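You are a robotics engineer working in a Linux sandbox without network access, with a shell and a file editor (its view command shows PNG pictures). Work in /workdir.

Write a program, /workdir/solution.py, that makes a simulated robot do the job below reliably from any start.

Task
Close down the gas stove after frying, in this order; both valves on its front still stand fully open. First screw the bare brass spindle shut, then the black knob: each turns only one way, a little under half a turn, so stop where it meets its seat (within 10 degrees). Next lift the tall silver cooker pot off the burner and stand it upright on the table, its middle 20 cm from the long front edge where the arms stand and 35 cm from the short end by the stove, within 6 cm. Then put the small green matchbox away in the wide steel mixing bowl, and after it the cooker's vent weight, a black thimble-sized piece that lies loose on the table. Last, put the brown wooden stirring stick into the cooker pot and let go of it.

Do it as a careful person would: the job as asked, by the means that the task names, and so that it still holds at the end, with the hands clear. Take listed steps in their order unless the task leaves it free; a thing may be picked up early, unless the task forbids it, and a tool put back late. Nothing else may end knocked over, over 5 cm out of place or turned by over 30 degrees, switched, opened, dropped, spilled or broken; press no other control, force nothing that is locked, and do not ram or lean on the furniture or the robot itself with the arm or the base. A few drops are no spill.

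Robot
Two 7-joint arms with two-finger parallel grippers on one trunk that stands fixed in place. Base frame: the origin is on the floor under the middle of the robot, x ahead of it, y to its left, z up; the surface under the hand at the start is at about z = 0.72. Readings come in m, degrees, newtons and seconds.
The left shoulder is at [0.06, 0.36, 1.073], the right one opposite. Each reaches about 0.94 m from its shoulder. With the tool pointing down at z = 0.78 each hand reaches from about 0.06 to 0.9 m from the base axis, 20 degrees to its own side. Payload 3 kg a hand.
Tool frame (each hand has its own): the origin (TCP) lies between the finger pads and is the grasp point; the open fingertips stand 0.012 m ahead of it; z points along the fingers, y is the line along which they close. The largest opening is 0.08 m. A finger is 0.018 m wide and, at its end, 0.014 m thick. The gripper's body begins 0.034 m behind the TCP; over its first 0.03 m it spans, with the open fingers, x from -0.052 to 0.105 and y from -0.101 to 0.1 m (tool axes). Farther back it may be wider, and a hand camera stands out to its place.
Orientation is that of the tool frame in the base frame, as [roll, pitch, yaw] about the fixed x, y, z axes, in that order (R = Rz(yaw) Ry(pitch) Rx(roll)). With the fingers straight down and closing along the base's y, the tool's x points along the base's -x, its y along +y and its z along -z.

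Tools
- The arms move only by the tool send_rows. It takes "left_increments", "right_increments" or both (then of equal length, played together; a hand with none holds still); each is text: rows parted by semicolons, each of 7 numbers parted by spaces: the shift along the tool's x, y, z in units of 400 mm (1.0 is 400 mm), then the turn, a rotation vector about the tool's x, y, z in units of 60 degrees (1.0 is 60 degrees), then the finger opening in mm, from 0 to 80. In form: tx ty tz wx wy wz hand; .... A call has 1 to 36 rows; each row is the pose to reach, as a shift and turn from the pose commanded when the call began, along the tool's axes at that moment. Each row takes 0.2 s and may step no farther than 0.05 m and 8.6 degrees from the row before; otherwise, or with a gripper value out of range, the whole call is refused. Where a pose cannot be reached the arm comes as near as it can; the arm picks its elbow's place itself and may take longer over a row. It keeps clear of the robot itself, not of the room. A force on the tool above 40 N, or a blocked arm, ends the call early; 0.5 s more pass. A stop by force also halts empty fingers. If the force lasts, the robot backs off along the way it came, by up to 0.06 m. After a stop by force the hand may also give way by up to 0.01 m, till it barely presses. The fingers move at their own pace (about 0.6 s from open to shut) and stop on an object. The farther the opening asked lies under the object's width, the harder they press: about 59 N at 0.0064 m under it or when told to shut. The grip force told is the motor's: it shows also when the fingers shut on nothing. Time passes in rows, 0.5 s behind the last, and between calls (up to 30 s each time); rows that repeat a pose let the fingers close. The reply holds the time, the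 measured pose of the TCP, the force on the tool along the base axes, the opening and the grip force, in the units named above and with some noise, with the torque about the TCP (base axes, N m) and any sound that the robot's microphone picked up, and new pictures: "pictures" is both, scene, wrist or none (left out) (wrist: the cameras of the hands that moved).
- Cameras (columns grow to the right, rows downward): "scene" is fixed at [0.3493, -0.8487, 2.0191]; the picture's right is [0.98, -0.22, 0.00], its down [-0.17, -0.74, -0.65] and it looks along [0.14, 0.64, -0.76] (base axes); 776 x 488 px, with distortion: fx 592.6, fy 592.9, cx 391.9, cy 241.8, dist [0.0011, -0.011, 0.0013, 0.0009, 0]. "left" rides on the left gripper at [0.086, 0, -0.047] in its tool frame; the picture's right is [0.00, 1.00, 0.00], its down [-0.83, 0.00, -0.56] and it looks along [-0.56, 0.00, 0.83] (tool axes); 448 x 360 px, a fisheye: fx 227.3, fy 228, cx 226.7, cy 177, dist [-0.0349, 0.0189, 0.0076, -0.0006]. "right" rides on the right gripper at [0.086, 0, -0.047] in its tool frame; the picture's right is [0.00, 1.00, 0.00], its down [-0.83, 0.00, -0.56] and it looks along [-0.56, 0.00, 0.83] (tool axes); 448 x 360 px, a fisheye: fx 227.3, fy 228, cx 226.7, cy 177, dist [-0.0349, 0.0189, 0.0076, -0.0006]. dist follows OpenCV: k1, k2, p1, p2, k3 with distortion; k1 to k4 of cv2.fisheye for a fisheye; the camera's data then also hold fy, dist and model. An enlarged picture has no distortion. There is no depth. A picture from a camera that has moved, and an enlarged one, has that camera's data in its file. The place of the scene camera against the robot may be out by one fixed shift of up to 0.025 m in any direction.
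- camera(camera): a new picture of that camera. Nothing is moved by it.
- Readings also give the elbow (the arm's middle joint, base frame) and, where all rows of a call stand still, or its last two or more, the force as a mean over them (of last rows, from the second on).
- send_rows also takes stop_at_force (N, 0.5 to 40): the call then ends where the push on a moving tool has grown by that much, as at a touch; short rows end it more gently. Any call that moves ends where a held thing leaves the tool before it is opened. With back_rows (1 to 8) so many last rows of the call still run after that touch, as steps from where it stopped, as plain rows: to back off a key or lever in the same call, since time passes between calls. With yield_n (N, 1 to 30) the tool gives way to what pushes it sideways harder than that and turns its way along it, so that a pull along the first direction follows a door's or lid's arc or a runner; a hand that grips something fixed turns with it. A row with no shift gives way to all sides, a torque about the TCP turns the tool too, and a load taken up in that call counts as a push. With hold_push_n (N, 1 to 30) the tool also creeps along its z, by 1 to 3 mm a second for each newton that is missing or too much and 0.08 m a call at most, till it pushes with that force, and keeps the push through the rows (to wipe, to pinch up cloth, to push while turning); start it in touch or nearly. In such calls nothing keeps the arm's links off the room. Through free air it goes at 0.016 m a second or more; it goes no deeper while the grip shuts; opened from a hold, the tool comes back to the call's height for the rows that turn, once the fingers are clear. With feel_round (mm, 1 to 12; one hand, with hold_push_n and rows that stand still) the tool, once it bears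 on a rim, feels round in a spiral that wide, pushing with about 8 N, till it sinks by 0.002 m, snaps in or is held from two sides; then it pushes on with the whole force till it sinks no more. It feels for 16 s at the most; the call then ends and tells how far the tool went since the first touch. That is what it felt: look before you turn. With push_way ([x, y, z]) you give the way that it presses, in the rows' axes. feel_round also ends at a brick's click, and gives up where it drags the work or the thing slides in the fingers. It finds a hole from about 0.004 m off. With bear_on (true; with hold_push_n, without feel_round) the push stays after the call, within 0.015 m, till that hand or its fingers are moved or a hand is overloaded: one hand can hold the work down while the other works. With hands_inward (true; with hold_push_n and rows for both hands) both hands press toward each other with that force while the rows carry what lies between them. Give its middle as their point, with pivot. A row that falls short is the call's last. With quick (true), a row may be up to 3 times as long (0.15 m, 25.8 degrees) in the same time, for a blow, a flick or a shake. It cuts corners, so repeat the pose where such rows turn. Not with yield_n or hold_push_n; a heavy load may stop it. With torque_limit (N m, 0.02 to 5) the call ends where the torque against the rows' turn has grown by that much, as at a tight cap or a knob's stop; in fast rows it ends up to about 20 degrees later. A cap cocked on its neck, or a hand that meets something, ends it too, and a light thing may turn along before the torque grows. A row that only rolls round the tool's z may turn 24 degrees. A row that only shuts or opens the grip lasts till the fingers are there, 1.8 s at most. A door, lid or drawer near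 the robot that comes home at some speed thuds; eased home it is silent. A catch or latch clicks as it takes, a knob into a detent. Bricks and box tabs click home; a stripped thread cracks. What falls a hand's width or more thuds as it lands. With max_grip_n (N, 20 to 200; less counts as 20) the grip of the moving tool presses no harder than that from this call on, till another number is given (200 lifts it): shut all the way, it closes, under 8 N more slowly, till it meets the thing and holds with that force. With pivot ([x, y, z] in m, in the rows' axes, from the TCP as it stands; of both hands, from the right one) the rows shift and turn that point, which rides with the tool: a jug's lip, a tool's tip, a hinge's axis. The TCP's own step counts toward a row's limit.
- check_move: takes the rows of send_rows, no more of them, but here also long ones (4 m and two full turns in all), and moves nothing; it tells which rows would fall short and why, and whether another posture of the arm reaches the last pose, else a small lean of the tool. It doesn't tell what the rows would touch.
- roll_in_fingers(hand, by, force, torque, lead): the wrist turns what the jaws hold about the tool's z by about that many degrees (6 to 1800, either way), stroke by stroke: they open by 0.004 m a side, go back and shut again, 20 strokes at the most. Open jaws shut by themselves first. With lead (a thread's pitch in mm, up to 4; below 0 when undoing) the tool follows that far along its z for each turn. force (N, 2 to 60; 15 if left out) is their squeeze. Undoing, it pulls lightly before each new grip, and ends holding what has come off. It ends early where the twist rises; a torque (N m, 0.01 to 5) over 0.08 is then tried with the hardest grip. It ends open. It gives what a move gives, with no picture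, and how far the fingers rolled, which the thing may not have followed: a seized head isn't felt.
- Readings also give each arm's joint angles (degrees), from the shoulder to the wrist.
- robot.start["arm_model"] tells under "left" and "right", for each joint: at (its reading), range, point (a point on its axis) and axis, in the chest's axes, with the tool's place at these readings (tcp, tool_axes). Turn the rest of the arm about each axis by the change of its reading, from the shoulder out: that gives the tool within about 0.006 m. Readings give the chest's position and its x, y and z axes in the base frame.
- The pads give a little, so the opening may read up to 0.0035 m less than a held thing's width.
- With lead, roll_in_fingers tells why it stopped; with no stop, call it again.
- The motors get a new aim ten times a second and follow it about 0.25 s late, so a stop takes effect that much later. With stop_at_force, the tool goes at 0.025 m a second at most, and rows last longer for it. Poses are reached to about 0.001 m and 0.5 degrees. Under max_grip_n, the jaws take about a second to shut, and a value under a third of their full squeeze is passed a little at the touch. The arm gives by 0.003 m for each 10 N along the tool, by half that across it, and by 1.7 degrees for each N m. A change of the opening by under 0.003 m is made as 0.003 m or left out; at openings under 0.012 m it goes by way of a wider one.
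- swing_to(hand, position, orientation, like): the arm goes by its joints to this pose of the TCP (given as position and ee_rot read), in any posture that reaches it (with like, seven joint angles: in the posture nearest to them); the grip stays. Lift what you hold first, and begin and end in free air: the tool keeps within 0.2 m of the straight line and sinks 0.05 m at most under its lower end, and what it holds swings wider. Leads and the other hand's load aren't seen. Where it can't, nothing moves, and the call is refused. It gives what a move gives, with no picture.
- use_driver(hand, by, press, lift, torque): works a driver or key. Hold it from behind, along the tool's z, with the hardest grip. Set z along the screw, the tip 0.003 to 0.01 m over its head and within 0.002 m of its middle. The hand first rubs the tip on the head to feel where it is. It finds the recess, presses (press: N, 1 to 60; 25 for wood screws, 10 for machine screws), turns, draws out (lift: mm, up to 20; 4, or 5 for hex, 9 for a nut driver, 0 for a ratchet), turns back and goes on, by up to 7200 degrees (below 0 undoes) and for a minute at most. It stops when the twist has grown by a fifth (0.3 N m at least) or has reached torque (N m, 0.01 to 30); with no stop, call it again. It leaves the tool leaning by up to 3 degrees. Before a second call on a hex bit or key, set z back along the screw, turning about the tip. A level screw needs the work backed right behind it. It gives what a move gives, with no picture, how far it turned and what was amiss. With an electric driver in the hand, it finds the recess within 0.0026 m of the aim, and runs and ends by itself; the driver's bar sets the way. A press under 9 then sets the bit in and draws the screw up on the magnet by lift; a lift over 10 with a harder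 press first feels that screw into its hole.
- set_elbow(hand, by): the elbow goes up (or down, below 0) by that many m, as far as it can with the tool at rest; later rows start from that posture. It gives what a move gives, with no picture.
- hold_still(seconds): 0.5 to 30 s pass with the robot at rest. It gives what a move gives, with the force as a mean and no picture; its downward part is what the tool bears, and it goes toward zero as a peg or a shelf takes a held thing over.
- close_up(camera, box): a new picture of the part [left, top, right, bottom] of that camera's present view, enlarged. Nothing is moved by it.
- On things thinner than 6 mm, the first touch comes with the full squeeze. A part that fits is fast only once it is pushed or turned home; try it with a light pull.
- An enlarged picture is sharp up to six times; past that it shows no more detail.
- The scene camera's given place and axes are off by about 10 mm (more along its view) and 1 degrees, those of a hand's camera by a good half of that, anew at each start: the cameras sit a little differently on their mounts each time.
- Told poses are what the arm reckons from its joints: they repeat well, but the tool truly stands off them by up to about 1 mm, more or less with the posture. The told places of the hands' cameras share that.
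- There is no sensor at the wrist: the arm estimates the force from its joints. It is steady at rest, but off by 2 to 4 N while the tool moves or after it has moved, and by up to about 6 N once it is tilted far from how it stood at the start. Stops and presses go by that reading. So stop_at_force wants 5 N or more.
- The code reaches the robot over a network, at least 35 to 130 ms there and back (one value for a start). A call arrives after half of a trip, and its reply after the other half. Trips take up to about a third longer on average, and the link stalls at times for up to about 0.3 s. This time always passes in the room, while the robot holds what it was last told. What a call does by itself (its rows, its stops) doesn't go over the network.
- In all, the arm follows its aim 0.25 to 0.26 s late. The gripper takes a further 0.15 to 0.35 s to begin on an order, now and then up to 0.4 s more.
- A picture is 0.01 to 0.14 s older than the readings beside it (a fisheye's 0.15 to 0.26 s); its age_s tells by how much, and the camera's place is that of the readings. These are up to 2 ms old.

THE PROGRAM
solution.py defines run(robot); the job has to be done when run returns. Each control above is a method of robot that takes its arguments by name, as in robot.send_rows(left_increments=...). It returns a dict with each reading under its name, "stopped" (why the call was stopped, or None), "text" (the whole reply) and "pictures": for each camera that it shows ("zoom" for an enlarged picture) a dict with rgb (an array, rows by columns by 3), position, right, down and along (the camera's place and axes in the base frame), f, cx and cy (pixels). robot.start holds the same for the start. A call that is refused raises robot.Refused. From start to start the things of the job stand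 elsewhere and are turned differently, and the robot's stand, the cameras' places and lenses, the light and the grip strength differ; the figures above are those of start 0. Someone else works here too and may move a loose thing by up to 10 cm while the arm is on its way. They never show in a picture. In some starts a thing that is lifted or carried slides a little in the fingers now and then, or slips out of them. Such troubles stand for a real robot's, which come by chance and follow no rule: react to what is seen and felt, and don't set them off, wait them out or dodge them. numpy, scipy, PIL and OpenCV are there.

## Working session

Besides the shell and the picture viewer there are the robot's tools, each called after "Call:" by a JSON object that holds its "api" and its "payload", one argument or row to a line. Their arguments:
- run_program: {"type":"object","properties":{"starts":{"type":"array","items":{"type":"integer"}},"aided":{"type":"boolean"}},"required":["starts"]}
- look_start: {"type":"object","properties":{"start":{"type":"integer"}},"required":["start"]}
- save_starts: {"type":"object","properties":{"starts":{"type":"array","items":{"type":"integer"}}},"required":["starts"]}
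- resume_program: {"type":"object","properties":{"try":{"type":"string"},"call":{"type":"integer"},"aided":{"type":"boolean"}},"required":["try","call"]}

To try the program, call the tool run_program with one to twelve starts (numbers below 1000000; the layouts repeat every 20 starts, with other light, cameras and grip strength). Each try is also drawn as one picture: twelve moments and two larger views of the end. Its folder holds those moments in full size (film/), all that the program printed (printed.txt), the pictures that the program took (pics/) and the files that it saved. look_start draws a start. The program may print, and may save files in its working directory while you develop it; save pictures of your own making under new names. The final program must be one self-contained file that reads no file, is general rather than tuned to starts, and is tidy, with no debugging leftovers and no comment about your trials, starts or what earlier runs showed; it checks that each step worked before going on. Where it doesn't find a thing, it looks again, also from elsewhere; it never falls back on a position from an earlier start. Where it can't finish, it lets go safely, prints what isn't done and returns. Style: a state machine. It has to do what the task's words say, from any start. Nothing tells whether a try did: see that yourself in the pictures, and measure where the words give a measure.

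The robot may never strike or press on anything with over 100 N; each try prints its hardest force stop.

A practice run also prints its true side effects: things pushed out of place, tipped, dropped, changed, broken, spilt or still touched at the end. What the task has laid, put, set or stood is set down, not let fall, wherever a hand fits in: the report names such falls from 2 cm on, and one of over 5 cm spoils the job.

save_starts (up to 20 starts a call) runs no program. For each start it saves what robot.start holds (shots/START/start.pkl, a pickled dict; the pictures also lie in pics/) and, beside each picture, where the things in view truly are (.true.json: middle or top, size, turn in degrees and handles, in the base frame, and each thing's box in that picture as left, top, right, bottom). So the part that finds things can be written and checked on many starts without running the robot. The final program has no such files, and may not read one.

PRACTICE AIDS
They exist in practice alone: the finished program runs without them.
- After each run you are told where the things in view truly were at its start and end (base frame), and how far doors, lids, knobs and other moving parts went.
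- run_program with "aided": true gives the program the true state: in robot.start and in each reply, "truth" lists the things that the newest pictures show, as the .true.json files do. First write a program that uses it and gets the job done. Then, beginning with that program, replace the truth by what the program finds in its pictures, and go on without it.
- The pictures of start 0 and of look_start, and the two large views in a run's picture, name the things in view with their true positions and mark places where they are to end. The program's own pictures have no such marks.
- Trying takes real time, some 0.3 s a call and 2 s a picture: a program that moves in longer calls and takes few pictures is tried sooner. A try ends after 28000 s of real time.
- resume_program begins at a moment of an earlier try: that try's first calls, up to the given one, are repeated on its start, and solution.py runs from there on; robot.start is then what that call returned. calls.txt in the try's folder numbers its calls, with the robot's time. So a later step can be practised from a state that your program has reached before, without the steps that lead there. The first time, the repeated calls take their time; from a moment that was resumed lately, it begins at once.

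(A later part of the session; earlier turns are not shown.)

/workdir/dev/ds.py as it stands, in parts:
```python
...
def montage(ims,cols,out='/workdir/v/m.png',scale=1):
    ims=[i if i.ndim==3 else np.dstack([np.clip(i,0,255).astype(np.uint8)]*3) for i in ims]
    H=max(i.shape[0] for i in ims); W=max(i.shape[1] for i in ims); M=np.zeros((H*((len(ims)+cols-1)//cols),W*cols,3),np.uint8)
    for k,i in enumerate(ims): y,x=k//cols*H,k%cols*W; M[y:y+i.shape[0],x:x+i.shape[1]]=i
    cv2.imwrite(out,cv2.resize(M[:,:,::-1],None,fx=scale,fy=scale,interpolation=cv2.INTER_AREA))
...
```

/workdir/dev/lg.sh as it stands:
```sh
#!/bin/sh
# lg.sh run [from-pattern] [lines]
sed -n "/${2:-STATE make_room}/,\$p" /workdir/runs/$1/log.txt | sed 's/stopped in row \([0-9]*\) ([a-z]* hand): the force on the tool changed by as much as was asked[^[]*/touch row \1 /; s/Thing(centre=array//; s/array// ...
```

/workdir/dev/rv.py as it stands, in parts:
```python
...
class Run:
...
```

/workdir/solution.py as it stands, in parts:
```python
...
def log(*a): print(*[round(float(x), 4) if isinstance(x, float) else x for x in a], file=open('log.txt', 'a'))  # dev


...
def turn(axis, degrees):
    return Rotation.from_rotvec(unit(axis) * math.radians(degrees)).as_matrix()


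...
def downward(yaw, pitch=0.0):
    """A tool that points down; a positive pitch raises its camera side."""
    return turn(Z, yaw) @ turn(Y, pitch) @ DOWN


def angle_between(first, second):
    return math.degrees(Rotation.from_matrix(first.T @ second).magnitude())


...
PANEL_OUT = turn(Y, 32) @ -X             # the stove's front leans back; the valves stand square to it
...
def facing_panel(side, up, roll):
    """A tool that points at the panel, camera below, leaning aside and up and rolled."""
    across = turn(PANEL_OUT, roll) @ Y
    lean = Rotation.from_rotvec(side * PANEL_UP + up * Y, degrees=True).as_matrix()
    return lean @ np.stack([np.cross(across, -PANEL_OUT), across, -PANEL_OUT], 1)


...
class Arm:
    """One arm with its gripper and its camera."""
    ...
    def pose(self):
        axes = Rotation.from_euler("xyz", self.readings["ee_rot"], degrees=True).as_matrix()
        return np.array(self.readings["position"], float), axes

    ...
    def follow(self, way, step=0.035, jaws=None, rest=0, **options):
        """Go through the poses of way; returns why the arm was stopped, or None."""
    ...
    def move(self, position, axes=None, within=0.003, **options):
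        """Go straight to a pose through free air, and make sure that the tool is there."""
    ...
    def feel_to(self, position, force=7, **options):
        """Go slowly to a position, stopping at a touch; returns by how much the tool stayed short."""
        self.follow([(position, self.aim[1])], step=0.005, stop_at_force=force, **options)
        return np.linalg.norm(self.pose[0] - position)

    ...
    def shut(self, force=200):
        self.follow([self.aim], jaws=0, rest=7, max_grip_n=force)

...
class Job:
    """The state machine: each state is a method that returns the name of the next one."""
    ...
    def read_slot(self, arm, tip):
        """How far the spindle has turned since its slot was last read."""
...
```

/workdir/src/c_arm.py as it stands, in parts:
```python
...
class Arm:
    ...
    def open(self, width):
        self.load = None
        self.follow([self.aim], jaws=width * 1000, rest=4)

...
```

Call:
{"api": "run_program", "payload": {
  "starts": [0,3,8,12,17,18]
}}

```text
start 0: the program ran to its end; ended at 699 s after 545 calls; force stops 0; side effects: matchbox was let fall 2 cm into its place; picture: runs/022_start0/film.png
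truly, at the start (base frame, m): black gas knob middle [0.661, -0.092, 0.795], turned to 160.0 degrees (shut 0.0, open 160.0); pressure cooker pot middle [0.833, 0.253, 0.913], turned -90.0 degrees; cooking table top [0.535, -0.316, 0.72], turned -90.0 degrees; matchbox middle [0.572, 0.228, 0.727], turned -42.0 degrees; steel mixing bowl middle [0.272, -0.136, 0.751], turned 73.0 degrees; cooker vent weight middle [0.279, -0.287, 0.729], turned 101.0 degrees; wooden stirring stick middle [0.303, 0.286, 0.724], turned 175.0 degrees; plus key middle [0.703, -0.107, 0.9], slid to -0.0 (shut 0.0, open 0.002); power key middle [0.694, -0.147, 0.898], slid to -0.0 (shut 0.0, open 0.002); minus key middle [0.709, -0.017, 0.9], slid to -0.0 (shut 0.0, open 0.002); blue jar lid middle [0.598, -0.189, 0.838], turned -90.0 degrees; egg middle [0.824, -0.102, 0.927], turned 169.0 degrees; egg middle [0.83, -0.048, 0.927], turned 22.0 degrees
truly, at the end (base frame, m): black gas knob middle [0.661, -0.092, 0.795], turned to 0.0 degrees (shut 0.0, open 160.0); pressure cooker pot middle [0.376, 0.073, 0.788], turned -92.0 degrees; cooking table top [0.535, -0.316, 0.72], turned -90.0 degrees; matchbox middle [0.261, -0.133, 0.731], turned -1.0 degrees; steel mixing bowl middle [0.272, -0.136, 0.751], turned 73.0 degrees; cooker vent weight middle [0.305, -0.129, 0.733], turned 35.0 degrees; wooden stirring stick middle [0.376, 0.073, 0.768], turned 111.0 degrees
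truly, parts that move: black gas knob turns from 0 (shut) to 160 (open) degrees: 160 at the start, -0 to 160 on the way, 0 at the end; plus key slides from 0 (shut) to 2 (open) mm: -0 at the start, -0 to -0 on the way, -0 at the end; power key slides from 0 (shut) to 2 (open) mm: -0 at the start, -0 to -0 on the way, -0 at the end; minus key slides from 0 (shut) to 2 (open) mm: -0 at the start, -0 to -0 on the way, -0 at the end; brass gas spindle turns from 0 (shut) to 160 (open) degrees: 160 at the start, -0 to 160 on the way, 0 at the end; matchbox tray slides from 0 (shut) to 36 (open) mm: 0 at the start, 0 to 0 on the way, 0 at the end
survey: not found: weight
make_room: not found: weight
make_room: not found: weight
stick: the fingers missed the stick

start 3: the program ran to its end; ended at 340 s after 259 calls; force stops 0; side effects: none; picture: runs/022_start3/film.png
truly, at the start (base frame, m): brass gas spindle middle [0.661, 0.272, 0.795], turned to 160.0 degrees (shut 0.0, open 160.0); black gas knob middle [0.661, -0.092, 0.795], turned to 160.0 degrees (shut 0.0, open 160.0); pressure cooker pot middle [0.833, 0.253, 0.913], turned -90.0 degrees; cooking table top [0.535, -0.316, 0.72], turned -90.0 degrees; matchbox middle [0.572, 0.228, 0.727], turned -42.0 degrees; steel mixing bowl middle [0.342, -0.322, 0.751], turned -109.0 degrees; cooker vent weight middle [0.477, -0.345, 0.729], turned -28.0 degrees; wooden stirring stick middle [0.388, 0.252, 0.724], turned 8.0 degrees; power key middle [0.694, -0.147, 0.898], slid to -0.0 (shut 0.0, open 0.002); plus key middle [0.703, -0.107, 0.9], slid to -0.0 (shut 0.0, open 0.002); blue jar lid middle [0.598, -0.189, 0.838], turned -90.0 degrees; minus key middle [0.709, -0.017, 0.9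], slid to -0.0 (shut 0.0, open 0.002); egg middle [0.823, -0.102, 0.927], turned 169.0 degrees; egg middle [0.83, -0.048, 0.927], turned 22.0 degrees; turmeric jar middle [0.598, -0.189, 0.781], turned -90.0 degrees
truly, at the end (base frame, m): brass gas spindle middle [0.661, 0.272, 0.795], turned to 0.0 degrees (shut 0.0, open 160.0); black gas knob middle [0.661, -0.092, 0.795], turned to 0.0 degrees (shut 0.0, open 160.0); pressure cooker pot middle [0.378, 0.071, 0.788], turned -93.0 degrees; cooking table top [0.535, -0.316, 0.72], turned -90.0 degrees; matchbox middle [0.228, -0.225, 0.727], turned -90.0 degrees; steel mixing bowl middle [0.342, -0.322, 0.751], turned -109.0 degrees; cooker vent weight middle [0.477, -0.345, 0.729], turned -28.0 degrees; wooden stirring stick middle [0.427, 0.375, 0.724], turned 0.0 degrees
truly, parts that move: brass gas spindle turns from 0 (shut) to 160 (open) degrees: 160 at the start, -0 to 160 on the way, 0 at the end; black gas knob turns from 0 (shut) to 160 (open) degrees: 160 at the start, -0 to 160 on the way, 0 at the end; power key slides from 0 (shut) to 2 (open) mm: -0 at the start, -0 to -0 on the way, -0 at the end; plus key slides from 0 (shut) to 2 (open) mm: -0 at the start, -0 to -0 on the way, -0 at the end; minus key slides from 0 (shut) to 2 (open) mm: -0 at the start, -0 to -0 on the way, -0 at the end; matchbox tray slides from 0 (shut) to 36 (open) mm: 0 at the start, 0 to 0 on the way, 0 at the end
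matchbox: the left hand does not get into the bowl
matchbox: the left hand does not get into the bowl
matchbox: the left hand does not get into the bowl
matchbox: the left hand does not get into the bowl
matchbox: the left hand does not get into the bowl
matchbox: the left hand does not get into the bowl
not done: put the matchbox in the bowl
not done: put the vent weight in the bowl
not done: put the stick in the pot

start 8: the program ran to its end; ended at 404 s after 267 calls; force stops 1, the hardest at 40 N; side effects: none; picture: runs/022_start8/film.png
truly, at the start (base frame, m): brass gas spindle middle [0.761, 0.372, 0.795], turned to 160.0 degrees (shut 0.0, open 160.0); black gas knob middle [0.761, 0.008, 0.795], turned to 160.0 degrees (shut 0.0, open 160.0); pressure cooker pot middle [0.933, 0.353, 0.913], turned -90.0 degrees; cooking table top [0.635, -0.216, 0.72], turned -90.0 degrees; matchbox middle [0.672, 0.328, 0.727], turned -42.0 degrees; steel mixing bowl middle [0.349, -0.121, 0.751], turned -8.0 degrees; cooker vent weight middle [0.288, -0.287, 0.729], turned -108.0 degrees; wooden stirring stick middle [0.523, 0.441, 0.724], turned 19.0 degrees; blue jar lid middle [0.698, -0.089, 0.838], turned -90.0 degrees; power key middle [0.794, -0.047, 0.898], slid to -0.0 (shut 0.0, open 0.002); plus key middle [0.803, -0.007, 0.9], slid to -0.0 (shut 0.0, open 0.002)
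truly, at the end (base frame, m): brass gas spindle middle [0.761, 0.372, 0.795], turned to 0.0 degrees (shut 0.0, open 160.0); black gas knob middle [0.761, 0.008, 0.795], turned to 0.0 degrees (shut 0.0, open 160.0); pressure cooker pot middle [0.476, 0.177, 0.788], turned -89.0 degrees; cooking table top [0.635, -0.216, 0.72], turned -90.0 degrees; matchbox middle [0.346, -0.133, 0.731], turned -105.0 degrees; steel mixing bowl middle [0.349, -0.121, 0.751], turned -8.0 degrees; cooker vent weight middle [0.356, -0.093, 0.733], turned -63.0 degrees; wooden stirring stick middle [0.477, 0.175, 0.77], turned -73.0 degrees
truly, parts that move: brass gas spindle turns from 0 (shut) to 160 (open) degrees: 160 at the start, -0 to 160 on the way, 0 at the end; black gas knob turns from 0 (shut) to 160 (open) degrees: 160 at the start, -0 to 160 on the way, 0 at the end; power key slides from 0 (shut) to 2 (open) mm: -0 at the start, -0 to -0 on the way, -0 at the end; plus key slides from 0 (shut) to 2 (open) mm: -0 at the start, -0 to -0 on the way, -0 at the end; minus key slides from 0 (shut) to 2 (open) mm: -0 at the start, -0 to -0 on the way, -0 at the end; matchbox tray slides from 0 (shut) to 36 (open) mm: 0 at the start, 0 to 0 on the way, 0 at the end
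stick: the fingers missed the stick

start 12: the program ran to its end; ended at 441 s after 265 calls; force stops 0; side effects: wooden stirring stick was let fall 2 cm into its place; picture: runs/022_start12/film.png
truly, at the start (base frame, m): brass gas spindle middle [0.661, 0.322, 0.795], turned to 160.0 degrees (shut 0.0, open 160.0); black gas knob middle [0.661, -0.042, 0.795], turned to 160.0 degrees (shut 0.0, open 160.0); pressure cooker pot middle [0.833, 0.303, 0.913], turned -90.0 degrees; cooking table top [0.535, -0.266, 0.72], turned -90.0 degrees; matchbox middle [0.572, 0.278, 0.727], turned -42.0 degrees; steel mixing bowl middle [0.358, -0.136, 0.751], turned -15.0 degrees; cooker vent weight middle [0.473, -0.098, 0.729], turned -93.0 degrees; wooden stirring stick middle [0.376, 0.267, 0.724], turned -62.0 degrees; power key middle [0.694, -0.097, 0.898], slid to -0.0 (shut 0.0, open 0.002)
truly, at the end (base frame, m): brass gas spindle middle [0.661, 0.321, 0.795], turned to 0.0 degrees (shut 0.0, open 160.0); black gas knob middle [0.661, -0.043, 0.795], turned to 0.0 degrees (shut 0.0, open 160.0); pressure cooker pot middle [0.374, 0.123, 0.788], turned -91.0 degrees; cooking table top [0.535, -0.266, 0.72], turned -90.0 degrees; matchbox middle [0.356, -0.145, 0.731], turned -104.0 degrees; steel mixing bowl middle [0.358, -0.136, 0.751], turned -15.0 degrees; cooker vent weight middle [0.362, -0.099, 0.733], turned -7.0 degrees; wooden stirring stick middle [0.374, 0.122, 0.768], turned -73.0 degrees
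truly, parts that move: brass gas spindle turns from 0 (shut) to 160 (open) degrees: 160 at the start, -0 to 160 on the way, 0 at the end; black gas knob turns from 0 (shut) to 160 (open) degrees: 160 at the start, -0 to 160 on the way, 0 at the end; power key slides from 0 (shut) to 2 (open) mm: -0 at the start, -0 to -0 on the way, -0 at the end; plus key slides from 0 (shut) to 2 (open) mm: -0 at the start, -0 to -0 on the way, -0 at the end; minus key slides from 0 (shut) to 2 (open) mm: -0 at the start, -0 to -0 on the way, -0 at the end; matchbox tray slides from 0 (shut) to 36 (open) mm: 0 at the start, 0 to 0 on the way, 0 at the end
weight: the fingers do not get down to the weight

start 17: the program ran to its end; ended at 455 s after 283 calls; force stops 1, the hardest at 40 N; side effects: none; picture: runs/022_start17/film.png
truly, at the start (base frame, m): brass gas spindle middle [0.711, 0.322, 0.795], turned to 160.0 degrees (shut 0.0, open 160.0); black gas knob middle [0.711, -0.042, 0.795], turned to 160.0 degrees (shut 0.0, open 160.0); pressure cooker pot middle [0.883, 0.303, 0.913], turned -90.0 degrees; cooking table top [0.585, -0.266, 0.72], turned -90.0 degrees; matchbox middle [0.622, 0.278, 0.727], turned -42.0 degrees; steel mixing bowl middle [0.43, -0.11, 0.751], turned -90.0 degrees; cooker vent weight middle [0.441, -0.215, 0.729], turned 46.0 degrees; wooden stirring stick middle [0.369, 0.226, 0.724], turned 148.0 degrees; power key middle [0.744, -0.097, 0.898], slid to -0.0 (shut 0.0, open 0.002); plus key middle [0.753, -0.057, 0.9], slid to -0.0 (shut 0.0, open 0.002); minus key middle [0.759, 0.033, 0.9], slid to -0.0 (shut 0.0, open 0.002); egg middle [0.874, -0.052, 0.927], turned 169.0 degrees; blue jar lid middle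 [0.648, -0.139, 0.838], turned -90.0 degrees; egg middle [0.88, 0.002, 0.927], turned 22.0 degrees; egg middle [0.925, -0.056, 0.927], turned -178.0 degrees; induction cooktop middle [0.883, -0.023, 0.872], turned -94.0 degrees
truly, at the end (base frame, m): brass gas spindle middle [0.711, 0.322, 0.795], turned to 0.0 degrees (shut 0.0, open 160.0); black gas knob middle [0.711, -0.042, 0.795], turned to 0.0 degrees (shut 0.0, open 160.0); pressure cooker pot middle [0.429, 0.132, 0.788], turned -86.0 degrees; cooking table top [0.585, -0.266, 0.72], turned -90.0 degrees; matchbox middle [0.425, -0.121, 0.731], turned -105.0 degrees; steel mixing bowl middle [0.43, -0.11, 0.751], turned -90.0 degrees; cooker vent weight middle [0.434, -0.08, 0.733], turned 45.0 degrees; wooden stirring stick middle [0.429, 0.133, 0.772], turned 106.0 degrees
truly, parts that move: brass gas spindle turns from 0 (shut) to 160 (open) degrees: 160 at the start, -0 to 160 on the way, 0 at the end; black gas knob turns from 0 (shut) to 160 (open) degrees: 160 at the start, -0 to 160 on the way, 0 at the end; power key slides from 0 (shut) to 2 (open) mm: -0 at the start, -0 to -0 on the way, -0 at the end; plus key slides from 0 (shut) to 2 (open) mm: -0 at the start, -0 to -0 on the way, -0 at the end; minus key slides from 0 (shut) to 2 (open) mm: -0 at the start, -0 to -0 on the way, -0 at the end; matchbox tray slides from 0 (shut) to 36 (open) mm: 0 at the start, 0 to 0 on the way, 0 at the end
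stick: the right arm was stopped (stopped in row 5 (right hand): the held thing left the tool; the commanded pose is now the measured one)
the stick is not seen in the pot

start 18: the program ran to its end; ended at 371 s after 267 calls; force stops 0; side effects: none; picture: runs/022_start18/film.png
truly, at the start (base frame, m): brass gas spindle middle [0.661, 0.272, 0.795], turned to 160.0 degrees (shut 0.0, open 160.0); black gas knob middle [0.661, -0.092, 0.795], turned to 160.0 degrees (shut 0.0, open 160.0); pressure cooker pot middle [0.833, 0.253, 0.913], turned -90.0 degrees; cooking table top [0.535, -0.316, 0.72], turned -90.0 degrees; matchbox middle [0.572, 0.228, 0.727], turned -42.0 degrees; steel mixing bowl middle [0.28, -0.371, 0.751], turned 90.0 degrees; cooker vent weight middle [0.469, -0.473, 0.729], turned 102.0 degrees; wooden stirring stick middle [0.452, 0.157, 0.724], turned -94.0 degrees; power key middle [0.694, -0.147, 0.898], slid to -0.0 (shut 0.0, open 0.002); plus key middle [0.703, -0.107, 0.9], slid to -0.0 (shut 0.0, open 0.002); blue jar lid middle [0.598, -0.189, 0.838], turned -90.0 degrees; minus key middle [0.709, -0.017, 0.9], slid to -0.0 (shut 0.0, open 0.002); egg middle [0.823, -0.102, 0.927], turned 169.0 degrees; egg middle [0.83, -0.048, 0.927], turned 22.0 degrees; turmeric jar middle [0.598, -0.189, 0.781], turned -90.0 degrees
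truly, at the end (base frame, m): brass gas spindle middle [0.661, 0.272, 0.795], turned to 89.2 degrees (shut 0.0, open 160.0); black gas knob middle [0.661, -0.092, 0.795], turned to 160.0 degrees (shut 0.0, open 160.0); pressure cooker pot middle [0.833, 0.253, 0.913], turned -90.0 degrees; cooking table top [0.535, -0.316, 0.72], turned -90.0 degrees; matchbox middle [0.572, 0.228, 0.727], turned -42.0 degrees; steel mixing bowl middle [0.28, -0.371, 0.751], turned 90.0 degrees; cooker vent weight middle [0.469, -0.473, 0.729], turned 102.0 degrees; wooden stirring stick middle [0.452, 0.157, 0.724], turned -94.0 degrees
truly, parts that move: brass gas spindle turns from 0 (shut) to 160 (open) degrees: 160 at the start, 89.1 to 160 on the way, 89.2 at the end; black gas knob turns from 0 (shut) to 160 (open) degrees: 160 at the start, 160 to 160 on the way, 160 at the end; power key slides from 0 (shut) to 2 (open) mm: -0 at the start, -0 to -0 on the way, -0 at the end; plus key slides from 0 (shut) to 2 (open) mm: -0 at the start, -0 to -0 on the way, -0 at the end; minus key slides from 0 (shut) to 2 (open) mm: -0 at the start, -0 to -0 on the way, -0 at the end; matchbox tray slides from 0 (shut) to 36 (open) mm: 0 at the start, 0 to 0 on the way, 0 at the end
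spindle: the spindle does not turn any further
spindle: the spindle does not turn any further
spindle: the spindle does not turn any further
spindle: the spindle does not turn any further
spindle: the spindle does not turn any further
spindle: the spindle does not turn any further
not done: shut the brass spindle
not done: shut the black knob
not done: stand the pot on the table
not done: put the matchbox in the bowl
not done: put the vent weight in the bowl
not done: put the stick in the pot
```

```bash
cd /workdir; grep -E "spindle" runs/022_start18/log.txt | head -30 | cut -c1-150; for s in 0 3 8 12 17; do grep -E "^spindle" runs/022_start$s/log.txt | awk '{printf "%s/%s ", $2,$3}'; echo; done; grep -h -B3 -A1 "^stop" runs/022_start{8,17}/log.txt | sed 's/array//g' | cut -c1-260
```

```text
corner [0.178 0.424 0.72 ] {'spindle': array([0.674, 0.282, 0.792]), 'knob': array([ 0.676, -0.096,  0.792])}
STATE spindle
valve spindle [0.6521 0.2721 0.8005] 0.0003 [160, 160]
spindle 40.0 32.0
spindle 40.0 69.0
spindle 40.0 70.0
spindle 40.0 70.0
spindle 40.0 70.0
SETBACK spindle the spindle does not turn any further
STATE spindle
valve spindle [0.6531 0.272  0.7995] 0.0003 [89, 89]
spindle 40.0 70.0
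spindle 40.0 71.0
spindle 40.0 70.0
SETBACK spindle the spindle does not turn any further
STATE spindle
valve spindle [0.653  0.272  0.7995] 0.0001 [89, 88]
spindle 40.0 71.0
spindle 40.0 70.0
spindle 40.0 71.0
SETBACK spindle the spindle does not turn any further
STATE spindle
valve spindle [0.6527 0.2722 0.7999] 0.0002 [89, 89]
spindle 40.0 71.0
spindle 40.0 71.0
spindle 40.0 71.0
SETBACK spindle the spindle does not turn any further
STATE spindle
valve spindle [0.6529 0.2722 0.7996] 0.0001 [89, 88]
spindle 40.0 71.0
40.0/35.0 40.0/70.0 40.0/106.0 40.0/143.0 25.0/160.0 14.0/160.0 
40.0/36.0 40.0/72.0 40.0/107.0 40.0/144.0 24.0/159.0 14.0/159.0 
40.0/36.0 40.0/72.0 40.0/108.0 40.0/144.0 24.0/159.0 14.0/159.0 
40.0/33.0 40.0/69.0 40.0/105.0 40.0/142.0 26.0/159.0 14.0/159.0 
40.0/36.0 40.0/72.0 40.0/104.0 40.0/142.0 26.0/159.0 14.0/159.0 
spot left stick (([0.4384, 0.419 , 0.726 ]), -161) 
down 0.0015 [-0.9 -2.1  0. ]
touch 0.003 0.0 8.2 0.7324
stop left stopped in row 1 (left hand): the force on the tool passed its limit at 40 N (the readings are from after the stop); the commanded pose is now the measured one [0.5044 0.4418 0.7324] [-1.  -3.   0.3] 0.0219
shut 0.0219 0.0165 [-1.  -3.   0.3]
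--
STATE pot
pot Thing(centre=([0.8801, 0.3035, 0.98  ]), heading=0.0) [0.74, 0.35, 0.22]
pot up [  1.    0.  -12.3] 0.0049
stop left stopped in row 5 (left hand): the force on the tool changed by as much as was asked; the commanded pose now lies on the row's line, as far along as the tool got [0.3338 0.1288 0.8427] [-1.3 -1.3 -7.8] 0.0053
pot down 0.0105 [ 2.5  0.6 -5.6]
--
down 0.0013 [0.1 1.3 1.9]
touch 0.004 1.9 6.9 0.7322
shut 0.0164 0.0165 [-0.2  1.8  1.3]
stop right stopped in row 5 (right hand): the held thing left the tool; the commanded pose is now the measured one [ 0.4624 -0.4564  0.7721] [-0.2  1.3  0.8] 0.0095
SETBACK stick the right arm was stopped (stopped in row 5 (right hand): the held thing left the tool; the commanded pose is now the measured one)
--
spot right stick (([ 0.3994, -0.4884,  0.726 ]), -147) 
down 0.0007 [-0.9  1.2  2.4]
touch 0.004 2.4 8.1 0.7322
stop right stopped in row 1 (right hand): the force on the tool passed its limit at 40 N (the readings are from after the stop); the commanded pose is now the measured one [ 0.4573 -0.4497  0.7323] [-0.2  0.4  0.9] 0.0168
shut 0.0168 0.0165 [-0.2  0.4  0.9]
```

```bash
cd /workdir; sh dev/lg.sh 022_start0 "STATE survey" 200 | grep -v -E "push|spindle|knob|pot down"
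```

```text
STATE survey
spot left bowl (([ 0.2656, -0.1319,  0.782 ]), 0) [0.86, 0.33, 0.3]
spot left matchbox (([0.5716, 0.2236, 0.735 ]), 137) 
spot left stick (([0.3031, 0.2845, 0.726 ]), -6) 
spot left weight None []
spot left weight None []
spot left weight None []
spot right weight None []
spot right weight None []
spot right weight None []
SETBACK survey not found: weight
STATE survey
spot left bowl (([ 0.2655, -0.1319,  0.782 ]), 0) [0.81, 0.36, 0.36]
spot left matchbox (([0.5713, 0.2236, 0.735 ]), 135) 
spot left stick (([0.3034, 0.2847, 0.726 ]), -6) 
spot left weight None []
spot left weight None []
spot left weight None []
spot right weight None []
spot right weight None []
spot right weight (([ 0.597 , -0.0638,  0.738 ]), 0) [0.47]
STATE make_room
spot left bowl (([ 0.2655, -0.1319,  0.782 ]), 0) [0.77, 0.36, 0.35]
spot left stick (([0.3033, 0.2844, 0.726 ]), -6) 
room stick False False 0.5223
room weight False True 3.5546
grasp weight right [ 0.597  -0.0638  0.7359] [(3.55, 'r', True), (3.77, 'l', False), (4.21, 'l', False)] 15 -15
spot right weight None []
spot left weight None []
spot left weight None []
spot left weight None []
spot right weight None []
spot right weight None []
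spot right weight None []
SETBACK make_room not found: weight
STATE make_room
spot left bowl (([ 0.2655, -0.1319,  0.782 ]), 0) [0.83, 0.38, 0.38]
spot left stick (([0.3037, 0.285 , 0.726 ]), -6) 
room stick False False 0.5224
room weight False True 3.5546
grasp weight right [ 0.597  -0.0638  0.7359] [(3.55, 'r', True), (3.77, 'l', False), (4.21, 'l', False)] 15 -15
spot right weight None []
spot left weight None []
spot left weight None []
spot left weight None []
spot right weight None []
spot right weight None []
spot right weight None []
SETBACK make_room not found: weight
STATE make_room
spot left bowl (([ 0.2655, -0.1319,  0.782 ]), 0) [0.85, 0.32, 0.31]
spot left stick (([0.3043, 0.2852, 0.726 ]), -6) 
room stick False False 0.5222
room weight False True 3.5546
grasp weight right [ 0.597  -0.0638  0.7359] [(3.55, 'r', True), (3.77, 'l', False), (4.21, 'l', False)] 15 -15
spot right weight None []
spot left weight None []
spot left weight None []
spot left weight None []
spot right weight (([ 0.2774, -0.2876,  0.738 ]), 0) [1.22]
    cm left [ 0.2774 -0.2876  0.734 ] 13 left hand would fall short: row 8, 9, 10, 11, 12, 13 (row 8: the arm would meet the robot's body; short by 0.024 m and 72.0 degrees; another posture 
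grasp weight left [ 0.2774 -0.2876  0.734 ] [(0.61, 'l', False), (0.67, 'l', True), (0.71, 'l', False)] -45 0
spot left weight (([ 0.2788, -0.286 ,  0.738 ]), 0) [1.76]
down 0.0031 [ 0.1 -1.  -1. ]
shut 0.018 0.019 [ 0.2 -0.9 -1. ]
aside weight [0.4676 0.3765 0.7338] 0
spot left weight (([0.4682, 0.3774, 0.738 ]), 0) [1.68]
STATE pot
pot ([0.8292, 0.2509, 0.98  ]), heading=0.0) [0.68, 0.44, 0.29]
pot up [  0.4   0.8 -10. ] 0.0047
stop left touch row 5 [0.2799 0.0739 0.8401] [ 0.1  0.3 -6.5] 0.0046
pot ([0.372, 0.071, 0.855]), heading=0.0) [0.64, 0.33, 0.22]
STATE matchbox
grasp matchbox left [0.5713 0.2236 0.7369] [(3.82, 'l', True), (3.99, 'l', False), (4.51, 'l', False)] -135 30
spot left matchbox (([0.5723, 0.2302, 0.735 ]), 137) 
down 0.0007 [ 2.1 -2.4  0.6]
shut 0.0496 0.05 [ 1.6 -1.2  1.3]
place matchbox [ 0.2544 -0.1291  0.7712] [3.39] -90 15
spot left bowl (([ 0.2735, -0.1309,  0.782 ]), 0) [0.79, 0.25, 0.21]
lowered 0.0024 [ 0.  -1.   1.2] 0.0496
lies_in matchbox [(([-0.0118, -0.0002, -0.047 ]), 180)]
STATE weight
grasp weight left [0.4682 0.3774 0.734 ] [(0.0, 'l', True), (0.0, 'l', False), (0.0, 'l', False)] -45 0
spot left weight (([0.4686, 0.3788, 0.738 ]), 0) [1.64]
down 0.0015 [ 1.3 -1.2  0.8]
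shut 0.0178 0.019 [ 1.3 -0.9  0.8]
place weight [ 0.3016 -0.1322  0.7603] [2.61] -165 15
spot left bowl (([ 0.2725, -0.1319,  0.782 ]), 0) [0.82, 0.25, 0.2]
lowered 0.0022 [-0.3 -0.5  0.6] 0.0178
lies_in weight [(([ 0.0336,  0.0028, -0.044 ]), 0)]
STATE stick
    cm right [0.2347 0.2925 0.734 ] 10 right hand would fall short: row 9 (row 9: the arm would meet the other arm; short by 0.009 m and 0.0 degrees; another posture of the arm reaches the l
    cm right [0.2347 0.2925 0.734 ] 10 right hand would fall short: row 9, 10 (row 9: the arm would meet the other arm; short by 0.011 m and 0.0 degrees; no clear posture reaches the last po
    cm right [0.2347 0.2925 0.7359] 10 right hand would fall short: row 8, 9, 10 (row 8: the arm would meet the other arm; short by 0.044 m and 8.0 degrees; another posture of the arm reache
grasp stick right [0.2347 0.2925 0.7359] [(0.52, 'r', False), (0.65, 'r', False), (1.52, 'r', False)] 174 -15
short right [0.3823 0.2772 0.9729] [-2.  -1.  -2.3] 0.6 [47.3, 40.3, 17.9, 75.8, 1.9, 71.3, -113.2]
spot right stick None 
short right [ 0.24 -0.66  1.18] [ 0.3 -0.3 -3.5] 0.3 [-22.9, -43.6, -26.7, 137.8, -18.1, 83.3, -40.5]
spot left stick (([0.3043, 0.2841, 0.726 ]), -6) 
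grasp stick right [0.2347 0.2911 0.734 ] [(0.52, 'r', True), (0.65, 'r', False), (1.52, 'r', False)] 174 0
spot right stick (([0.3088, 0.287 , 0.726 ]), -6) 
down 0.0007 [-0.7 -2.5 -0.6]
touch 0.003 -0.6 3.7 0.7327
shut 0.0 0.0165 [-0.7 -2.3 -1.2]
SETBACK stick the fingers missed the stick
STATE stick
grasp stick right [0.2392 0.2937 0.734 ] [(0.52, 'r', True), (0.64, 'r', False), (1.52, 'r', False)] 174 0
spot right stick (([0.3068, 0.2322, 0.726 ]), -12) 
grasp stick right [0.2384 0.2471 0.734 ] [(0.52, 'r', True), (0.77, 'r', False), (1.52, 'r', False)] 168 0
spot right stick (([0.3059, 0.2318, 0.726 ]), -12) 
down 0.0004 [ 0.5 -1.  -1.1]
touch 0.003 -1.1 4.4 0.7326
shut 0.0168 0.0165 [ 0.2 -1.4 -0.8]
place stick [0.3604 0.1158 0.8461] [1.35] 105 -40
spot right pot (([0.379, 0.068, 0.855]), 0) [0.52, 0.32, 0.19]
lowered 0.0011 [-0.2  1.3 -1.5] 0.0168
lies_in stick [(([-0.0047,  0.0099, -0.08  ]), -70)]
STATE review
```

```bash
cd /workdir; sed -n 55,100p runs/022_start18/calls.txt | tr '\n' ';'; sed -n '/STATE knob/,/STATE make_room/p' runs/022_start12/log.txt | cut -c1-140; cat > /tmp/a.py <<'E'
exec(open('/workdir/dev/rv.py').read())
R=Run('022_start18'); print(R.mount)
z=[n for n in R.f if 'zoom' in R.f[n] and 45<n<130]; print(z)
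montage([R[n].rgb for n in z[-8:]],4,scale=0.6)
E
python3 /tmp/a.py
```

```text
55 65.6 s send_rows;56 65.7 s camera;57 65.8 s close_up;58 68.4 s send_rows;59 68.5 s camera;60 68.7 s close_up;61 70.6 s send_rows;62 72.0 s send_rows;63 72.2 s camera;64 72.3 s close_up;65 74.3 s send_rows;66 76.9 s send_rows;67 79.2 s send_rows;68 82.0 s send_rows;69 84.1 s send_rows;70 84.2 s camera;71 84.3 s close_up;72 86.3 s send_rows;73 89.0 s send_rows;74 91.2 s send_rows;75 93.2 s send_rows;76 95.3 s send_rows;77 95.4 s camera;78 95.5 s close_up;79 97.5 s send_rows;80 100.2 s send_rows;81 102.4 s send_rows;82 104.5 s send_rows;83 106.5 s send_rows;84 106.6 s camera;85 106.8 s close_up;86 108.7 s send_rows;87 111.4 s send_rows;88 113.6 s send_rows;89 115.6 s send_rows;90 117.7 s send_rows;91 117.8 s camera;92 118.0 s close_up;93 119.9 s send_rows;94 122.6 s send_rows;95 124.8 s send_rows;96 126.7 s send_rows;97 128.7 s send_rows;98 128.9 s camera;99 129.0 s close_up;100 131.8 s send_rows;STATE knob
valve knob [ 0.6418 -0.0403  0.7934] 0.0001 [160, 160]
knob 160.0 [ 0.671  -0.0441  0.7874]
  push 145.0 148.0 6.3 12 lead 0.005 oab [-0.7321 -1.7989  6.2619] [ 1.8872 -2.894  11.7522]
  push 133.0 137.0 7.4 15 lead 0.0063 oab [-0.9364 -2.2583  7.393 ] [ 4.0286 -3.3747 13.5345]
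  push 122.0 125.0 8.1 15 lead 0.0074 oab [-0.6739 -2.5559  8.0894] [ 4.0501 -4.0458 14.2716]
  push 110.0 112.0 8.6 18 lead 0.0081 oab [-1.5601 -3.5378  8.5534] [ 1.4323 -4.8635 16.7927]
  push 97.0 99.0 9.1 17 lead 0.0086 oab [-1.4317 -3.3292  9.1024] [-1.101  -5.698  16.4427]
  push 84.0 75.0 6.7 16 lead 0.0091 oab [-1.2119 -3.2852  6.7321] [-3.9524 -7.2634 13.1981]
  push 60.0 71.0 9.4 20 lead 0.0067 oab [-1.1473 -2.6617  9.4095] [-6.1992 -4.4107 18.9527]
  push 56.0 50.0 7.9 17 lead 0.0094 oab [-1.0206 -2.323   7.9449] [-8.0441 -4.4509 14.7943]
valve knob [ 0.6499 -0.0334  0.8063] 0.0001 [62, 62]
knob 62.0 [ 0.6709 -0.0431  0.7871]
  push 47.0 49.0 5.5 12 lead 0.005 oab [ 0.4083 -1.7274  5.5486] [-2.9988 -3.1917 10.8356]
  push 34.0 36.0 6.1 11 lead 0.0055 oab [ 0.4292 -1.3738  6.0931] [-3.2216 -2.887  10.2556]
  push 21.0 28.0 7.6 16 lead 0.0061 oab [ 0.376  -0.8706  7.5962] [-6.3167 -3.2403 14.6342]
  push 13.0 19.0 9.0 19 lead 0.0076 oab [ 0.6091 -0.6428  9.0439] [-8.5746 -3.0626 17.0246]
  push 4.0 9.0 10.1 22 lead 0.009 oab [ 0.6619 -0.002  10.0883] [-10.1331  -2.4361  19.5214]
  push 0 0 10.1 20 lead 0.0101 oab [ 0.4604 -0.1426 10.1249] [-8.1299 -2.8204 18.4   ]
  push 0 -11 9.4 20 lead 0.012 oab [ 0.5133 -0.9312  9.4322] [-9.01   -3.7146 17.7167]
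  push 0 -10 9.0 19 lead 0.0114 oab [ 0.4603 -0.7688  8.9716] [-7.7592 -3.3041 16.7812]
valve knob [ 0.652  -0.0437  0.8126] 0.0001 [0, 0]
knob 0.0 [ 0.6699 -0.0437  0.7885]
STATE make_room
{'left': array([ 0.0036, -0.0044, -0.0007, -0.008 , -0.0004, -0.0072]), 'right': array([ 0.0042, -0.0039,  0.0046, -0.0005,  0.0103, -0.0039])}
[46, 47, 48, 49, 54, 55, 67, 70, 75, 84, 92, 101, 110, 118, 124, 127]
```

View /workdir/v/m.png

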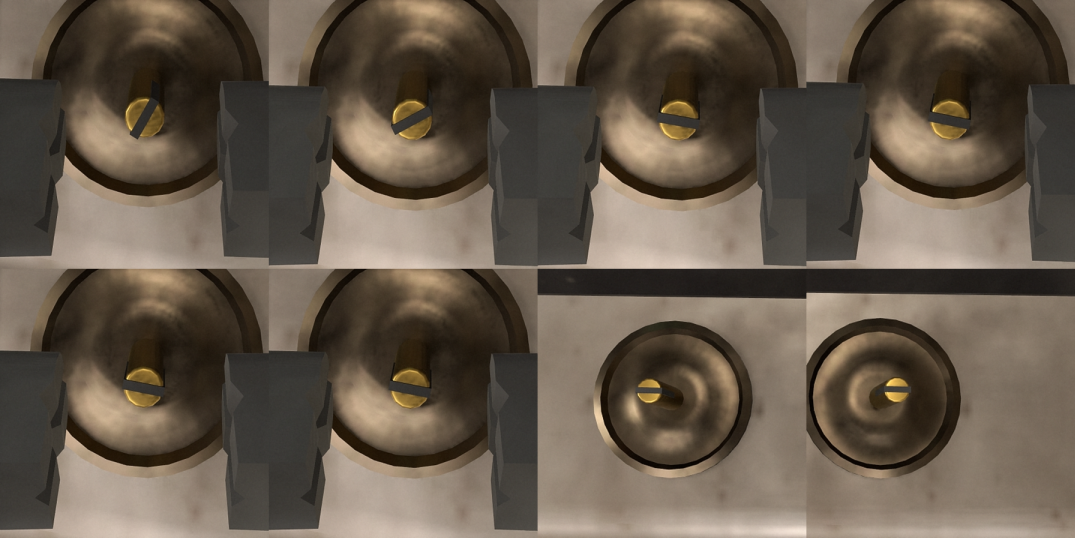

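```bash
cd /workdir; cat > dev/e12.py <<'E'

def run(robot):
    J=Job.__new__(Job); J.robot=robot; arm=Arm(robot,'left'); arm.mount=np.array([ 0.0036, -0.0044, -0.0007, -0.008 , -0.0004, -0.0072]); J.slot=None; J.spindle_turned=0
    tip=np.array([0.6521,0.2721,0.8005]); up=facing_panel(0,40,0); arm.jaws=24
    first=turn(PANEL_OUT,10)@up; back=tip+PANEL_OUT*0.027
    arm.move(back,first); J.read_slot(arm,tip); log('slot',J.slot)
    def stroke(depth,roll,by,n=8,lean=40,detail=False,label=''):
        hold=tip-PANEL_OUT*depth; f=turn(PANEL_OUT,roll)@facing_panel(0,lean,0)
        arm.move(back,f); arm.feel_to(hold,force=10); arm.shut()
        log('  shut',arm.opening,arm.readings['gripper_force'],arm.force,np.dot(arm.readings['torque'],PANEL_OUT),(arm.pose[0]-hold)*1000)
        if detail:
            for part in np.linspace(1/6,1,6):
                arm.follow([(hold,turn(PANEL_OUT,-by*part)@f)],rest=2)
                log('     ',round(by*part),arm.opening,arm.readings['gripper_force'],arm.force,np.dot(arm.readings['torque'],PANEL_OUT),round(angle_between(arm.pose[1],arm.aim[1]),2))
        else:
            arm.follow([(hold,turn(PANEL_OUT,-by*part)@f) for part in np.linspace(1/n,1,n)])
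            log('  end',arm.opening,arm.readings['gripper_force'],arm.force,np.dot(arm.readings['torque'],PANEL_OUT))
        arm.open(0.024); arm.move(back,first,step=0.015)
        log(depth,roll,by,n,lean,'moved',J.read_slot(arm,tip),J.slot)
    stroke(0.003,10,40)
    stroke(0.003,10,30,detail=True)
    stroke(0.006,10,20)
    stroke(0.003,-10,20)
    stroke(0.003,28,20)
    stroke(0.0,10,20)
E
cat src/*.py dev/e12.py > solution.py
```

```text
(no output)
```

Call:
{"api": "resume_program", "payload": {
  "try": "022_start18",
  "call": 76
}}

```text
start 18: the program ran to its end; ended at 177 s after 56 calls; force stops 0; side effects: none; picture: runs/023_start18/film.png
truly, at the start (base frame, m): brass gas spindle middle [0.661, 0.272, 0.795], turned to 160.0 degrees (shut 0.0, open 160.0); black gas knob middle [0.661, -0.092, 0.795], turned to 160.0 degrees (shut 0.0, open 160.0); pressure cooker pot middle [0.833, 0.253, 0.913], turned -90.0 degrees; cooking table top [0.535, -0.316, 0.72], turned -90.0 degrees; matchbox middle [0.572, 0.228, 0.727], turned -42.0 degrees; steel mixing bowl middle [0.28, -0.371, 0.751], turned 90.0 degrees; cooker vent weight middle [0.469, -0.473, 0.729], turned 102.0 degrees; wooden stirring stick middle [0.452, 0.157, 0.724], turned -94.0 degrees; power key middle [0.694, -0.147, 0.898], slid to -0.0 (shut 0.0, open 0.002); plus key middle [0.703, -0.107, 0.9], slid to -0.0 (shut 0.0, open 0.002); blue jar lid middle [0.598, -0.189, 0.838], turned -90.0 degrees; minus key middle [0.709, -0.017, 0.9], slid to -0.0 (shut 0.0, open 0.002); egg middle [0.823, -0.102, 0.927], turned 169.0 degrees; egg middle [0.83, -0.048, 0.927], turned 22.0 degrees; turmeric jar middle [0.598, -0.189, 0.781], turned -90.0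 degrees
truly, at the end (base frame, m): brass gas spindle middle [0.661, 0.272, 0.795], turned to 89.4 degrees (shut 0.0, open 160.0); black gas knob middle [0.661, -0.092, 0.795], turned to 160.0 degrees (shut 0.0, open 160.0); pressure cooker pot middle [0.833, 0.253, 0.913], turned -90.0 degrees; cooking table top [0.535, -0.316, 0.72], turned -90.0 degrees; matchbox middle [0.572, 0.228, 0.727], turned -42.0 degrees; steel mixing bowl middle [0.28, -0.371, 0.751], turned 90.0 degrees; cooker vent weight middle [0.469, -0.473, 0.729], turned 102.0 degrees; wooden stirring stick middle [0.452, 0.157, 0.724], turned -94.0 degrees; bunched plastic bag middle [0.598, 0.32, 0.734]; eggshell piece middle [0.623, 0.248, 0.722], turned -130.0 degrees; onion peel middle [0.609, 0.309, 0.722], turned -70.0 degrees; dry peel flake middle [0.646, 0.23, 0.721], turned -100.0 degrees; spent match middle [0.733, 0.262, 0.826], turned 16.0 degrees; onion peel middle [0.583, 0.312, 0.722], turned 0.0 degrees; eggshell piece middle [0.628, 0.212, 0.722], turned -70.0 degrees; eggshell piece middle [0.598, 0.333, 0.722], turned -140.0 degrees
truly, parts that move: brass gas spindle turns from 0 (shut) to 160 (open) degrees: 160 at the start, 89.2 to 160 on the way, 89.4 at the end; black gas knob turns from 0 (shut) to 160 (open) degrees: 160 at the start, 160 to 160 on the way, 160 at the end; power key slides from 0 (shut) to 2 (open) mm: -0 at the start, -0 to -0 on the way, -0 at the end; plus key slides from 0 (shut) to 2 (open) mm: -0 at the start, -0 to -0 on the way, -0 at the end; minus key slides from 0 (shut) to 2 (open) mm: -0 at the start, -0 to -0 on the way, -0 at the end; matchbox tray slides from 0 (shut) to 36 (open) mm: 0 at the start, 0 to 0 on the way, 0 at the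 end
```

```bash
cd /workdir; cat runs/023*/log.txt | cut -c1-200
```

```text
slot 91
  shut 0.0069 50.3 [-1.5 -1.9  1.9] -0.141 [-0.1441 -0.5    -0.1102]
  end 0.0069 50.7 [-1.7 -3.6  2.4] 0.3095
0.003 10 40 8 40 moved 2.0 89
  shut 0.0069 51.4 [ 1.3 -1.8  2.1] -0.1071 [ 0.4559 -0.4    -0.0102]
      5 0.0069 51.1 [-1.3 -2.5  0.7] -0.018 0.09
      10 0.0069 51.3 [ 1.5 -3.7  2. ] -0.1685 0.12
      15 0.0069 50.7 [ 0.5 -3.4  1.7] 0.0456 0.41
      20 0.0069 51.2 [ 1.6 -3.3  3. ] 0.0456 0.21
      25 0.0069 51.2 [ 1.  -2.4  4.1] 0.1208 0.15
      30 0.0069 50.5 [ 2.8 -2.9  1.8] 0.1325 0.34
0.003 10 30 8 40 moved -1.0 90
  shut 0.0069 51.2 [-1.4 -1.6  2.2] 0.054 [ 0.0117 -0.5    -0.4205]
  end 0.0069 51.1 [ 0.  -3.1  1.2] 0.0233
0.006 10 20 8 40 moved 0.0 90
  shut 0.0069 50.8 [-0.9 -1.6  1.7] 0.0838 [-0.0441 -0.3    -0.5102]
  end 0.0069 51.1 [ 2.4 -2.6  2.1] 0.3318
0.003 -10 20 8 40 moved 1.0 89
  shut 0.0069 51.1 [ 0.2 -2.9  3.2] -0.1431 [ 0.0559 -0.6    -0.3102]
  end 0.0069 51.3 [ 0.8 -2.5  2.3] 0.0116
0.003 28 20 8 40 moved -1.0 90
  shut 0.0069 50.6 [-0.2 -2.8  1.8] -0.0572 [ 0.2 -0.6 -0.4]
  end 0.0069 50.9 [ 0.6 -3.8  3. ] 0.0307
0.0 10 20 8 40 moved 1.0 89
```

```bash
cd /workdir; cat > dev/e12.py <<'E'

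def run(robot):
    J=Job.__new__(Job); J.robot=robot; arm=Arm(robot,'left'); arm.mount=np.array([ 0.0036, -0.0044, -0.0007, -0.008 , -0.0004, -0.0072]); J.slot=None; J.spindle_turned=0
    tip=np.array([0.6521,0.2721,0.8005]); arm.jaws=24
    back=tip+PANEL_OUT*0.027
    J.read_slot(arm,tip); log('slot',J.slot)
    first=facing_panel(0,0,195)
    arm.move(np.array([0.52,0.272,0.95]),downward(0)); arm.move(np.array([0.52,0.272,0.95]),downward(-165))
    arm.move(tip+PANEL_OUT*0.1,first); log(arm.readings['joint angles']); arm.move(back,first); log(arm.readings['joint angles']); log(J.read_slot(arm,tip))
    def stroke(depth,roll,by,n=8,lean=0):
        hold=tip-PANEL_OUT*depth; f=turn(PANEL_OUT,roll)@facing_panel(0,lean,180)
        arm.move(back,f); arm.feel_to(hold,force=10); arm.shut()
        log('  shut',arm.opening,arm.readings['gripper_force'],arm.force,np.dot(arm.readings['torque'],PANEL_OUT),(arm.pose[0]-hold)*1000)
        arm.follow([(hold,turn(PANEL_OUT,-by*part)@f) for part in np.linspace(1/n,1,n)])
        log('  end',arm.opening,arm.readings['gripper_force'],arm.force,np.dot(arm.readings['torque'],PANEL_OUT),arm.readings['joint angles'],angle_between(arm.pose[1],arm.aim[1]))
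        arm.open(0.024); arm.move(back,first,step=0.015)
        log(depth,roll,by,n,lean,'moved',J.read_slot(arm,tip),J.slot)
    for k in range(4): stroke(0.002,15,30)
E
cat src/*.py dev/e12.py > solution.py
```

```text
(no output)
```

Call:
{"api": "resume_program", "payload": {
  "try": "022_start18",
  "call": 76
}}

```text
start 18: the program crashed; ended at 111 s after 8 calls; force stops 0; side effects: none; picture: runs/024_start18/film.png
truly, at the start (base frame, m): brass gas spindle middle [0.661, 0.272, 0.795], turned to 160.0 degrees (shut 0.0, open 160.0); black gas knob middle [0.661, -0.092, 0.795], turned to 160.0 degrees (shut 0.0, open 160.0); pressure cooker pot middle [0.833, 0.253, 0.913], turned -90.0 degrees; cooking table top [0.535, -0.316, 0.72], turned -90.0 degrees; matchbox middle [0.572, 0.228, 0.727], turned -42.0 degrees; steel mixing bowl middle [0.28, -0.371, 0.751], turned 90.0 degrees; cooker vent weight middle [0.469, -0.473, 0.729], turned 102.0 degrees; wooden stirring stick middle [0.452, 0.157, 0.724], turned -94.0 degrees; power key middle [0.694, -0.147, 0.898], slid to -0.0 (shut 0.0, open 0.002); plus key middle [0.703, -0.107, 0.9], slid to -0.0 (shut 0.0, open 0.002); blue jar lid middle [0.598, -0.189, 0.838], turned -90.0 degrees; minus key middle [0.709, -0.017, 0.9], slid to -0.0 (shut 0.0, open 0.002); egg middle [0.823, -0.102, 0.927], turned 169.0 degrees; egg middle [0.83, -0.048, 0.927], turned 22.0 degrees; turmeric jar middle [0.598, -0.189, 0.781], turned -90.0 degrees
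truly, at the end (base frame, m): brass gas spindle middle [0.661, 0.272, 0.795], turned to 90.5 degrees (shut 0.0, open 160.0); black gas knob middle [0.661, -0.092, 0.795], turned to 160.0 degrees (shut 0.0, open 160.0); pressure cooker pot middle [0.833, 0.253, 0.913], turned -90.0 degrees; cooking table top [0.535, -0.316, 0.72], turned -90.0 degrees; matchbox middle [0.572, 0.228, 0.727], turned -42.0 degrees; steel mixing bowl middle [0.28, -0.371, 0.751], turned 90.0 degrees; cooker vent weight middle [0.469, -0.473, 0.729], turned 102.0 degrees; wooden stirring stick middle [0.452, 0.157, 0.724], turned -94.0 degrees; spent match middle [0.706, 0.221, 0.826], turned 47.0 degrees; bunched plastic bag middle [0.598, 0.32, 0.734]; eggshell piece middle [0.623, 0.248, 0.722], turned -130.0 degrees; onion peel middle [0.609, 0.309, 0.722], turned -70.0 degrees; dry peel flake middle [0.646, 0.23, 0.721], turned -100.0 degrees; spent match middle [0.733, 0.262, 0.826], turned 16.0 degrees; eggshell piece middle [0.598, 0.333, 0.722], turned -140.0 degrees; spent match middle [0.719, 0.198, 0.826], turned 42.0 degrees
truly, parts that move: brass gas spindle turns from 0 (shut) to 160 (open) degrees: 160 at the start, 90.5 to 160 on the way, 90.5 at the end; black gas knob turns from 0 (shut) to 160 (open) degrees: 160 at the start, 160 to 160 on the way, 160 at the end; power key slides from 0 (shut) to 2 (open) mm: -0 at the start, -0 to -0 on the way, -0 at the end; plus key slides from 0 (shut) to 2 (open) mm: -0 at the start, -0 to -0 on the way, -0 at the end; minus key slides from 0 (shut) to 2 (open) mm: -0 at the start, -0 to -0 on the way, -0 at the end; matchbox tray slides from 0 (shut) to 36 (open) mm: 0 at the start, 0 to 0 on the way, 0 at the end
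Traceback (most recent call last):
  File "solution.py", line 1430, in run
    arm.move(tip+PANEL_OUT*0.1,first); log(arm.readings['joint angles']); arm.move(back,first); log(arm.readings['joint angles']); log(J.read_slot(arm,tip))
                                                                                                                                       ~~~~~~~~~~~^^^^^^^^^
  File "solution.py", line 1191, in read_slot
    raise Setback("the spindle's slot is not seen")
<run_path>.Setback: the spindle's slot is not seen
```

```bash
cd /workdir; cat runs/024*/log.txt | cut -c1-200
```

```text
slot 91
[114.3, -42.6, -112.6, 146.2, -159.3, 48.8, -35.0]
[124.4, -52.2, -121.9, 133.1, -161.8, 47.6, -39.0]
```

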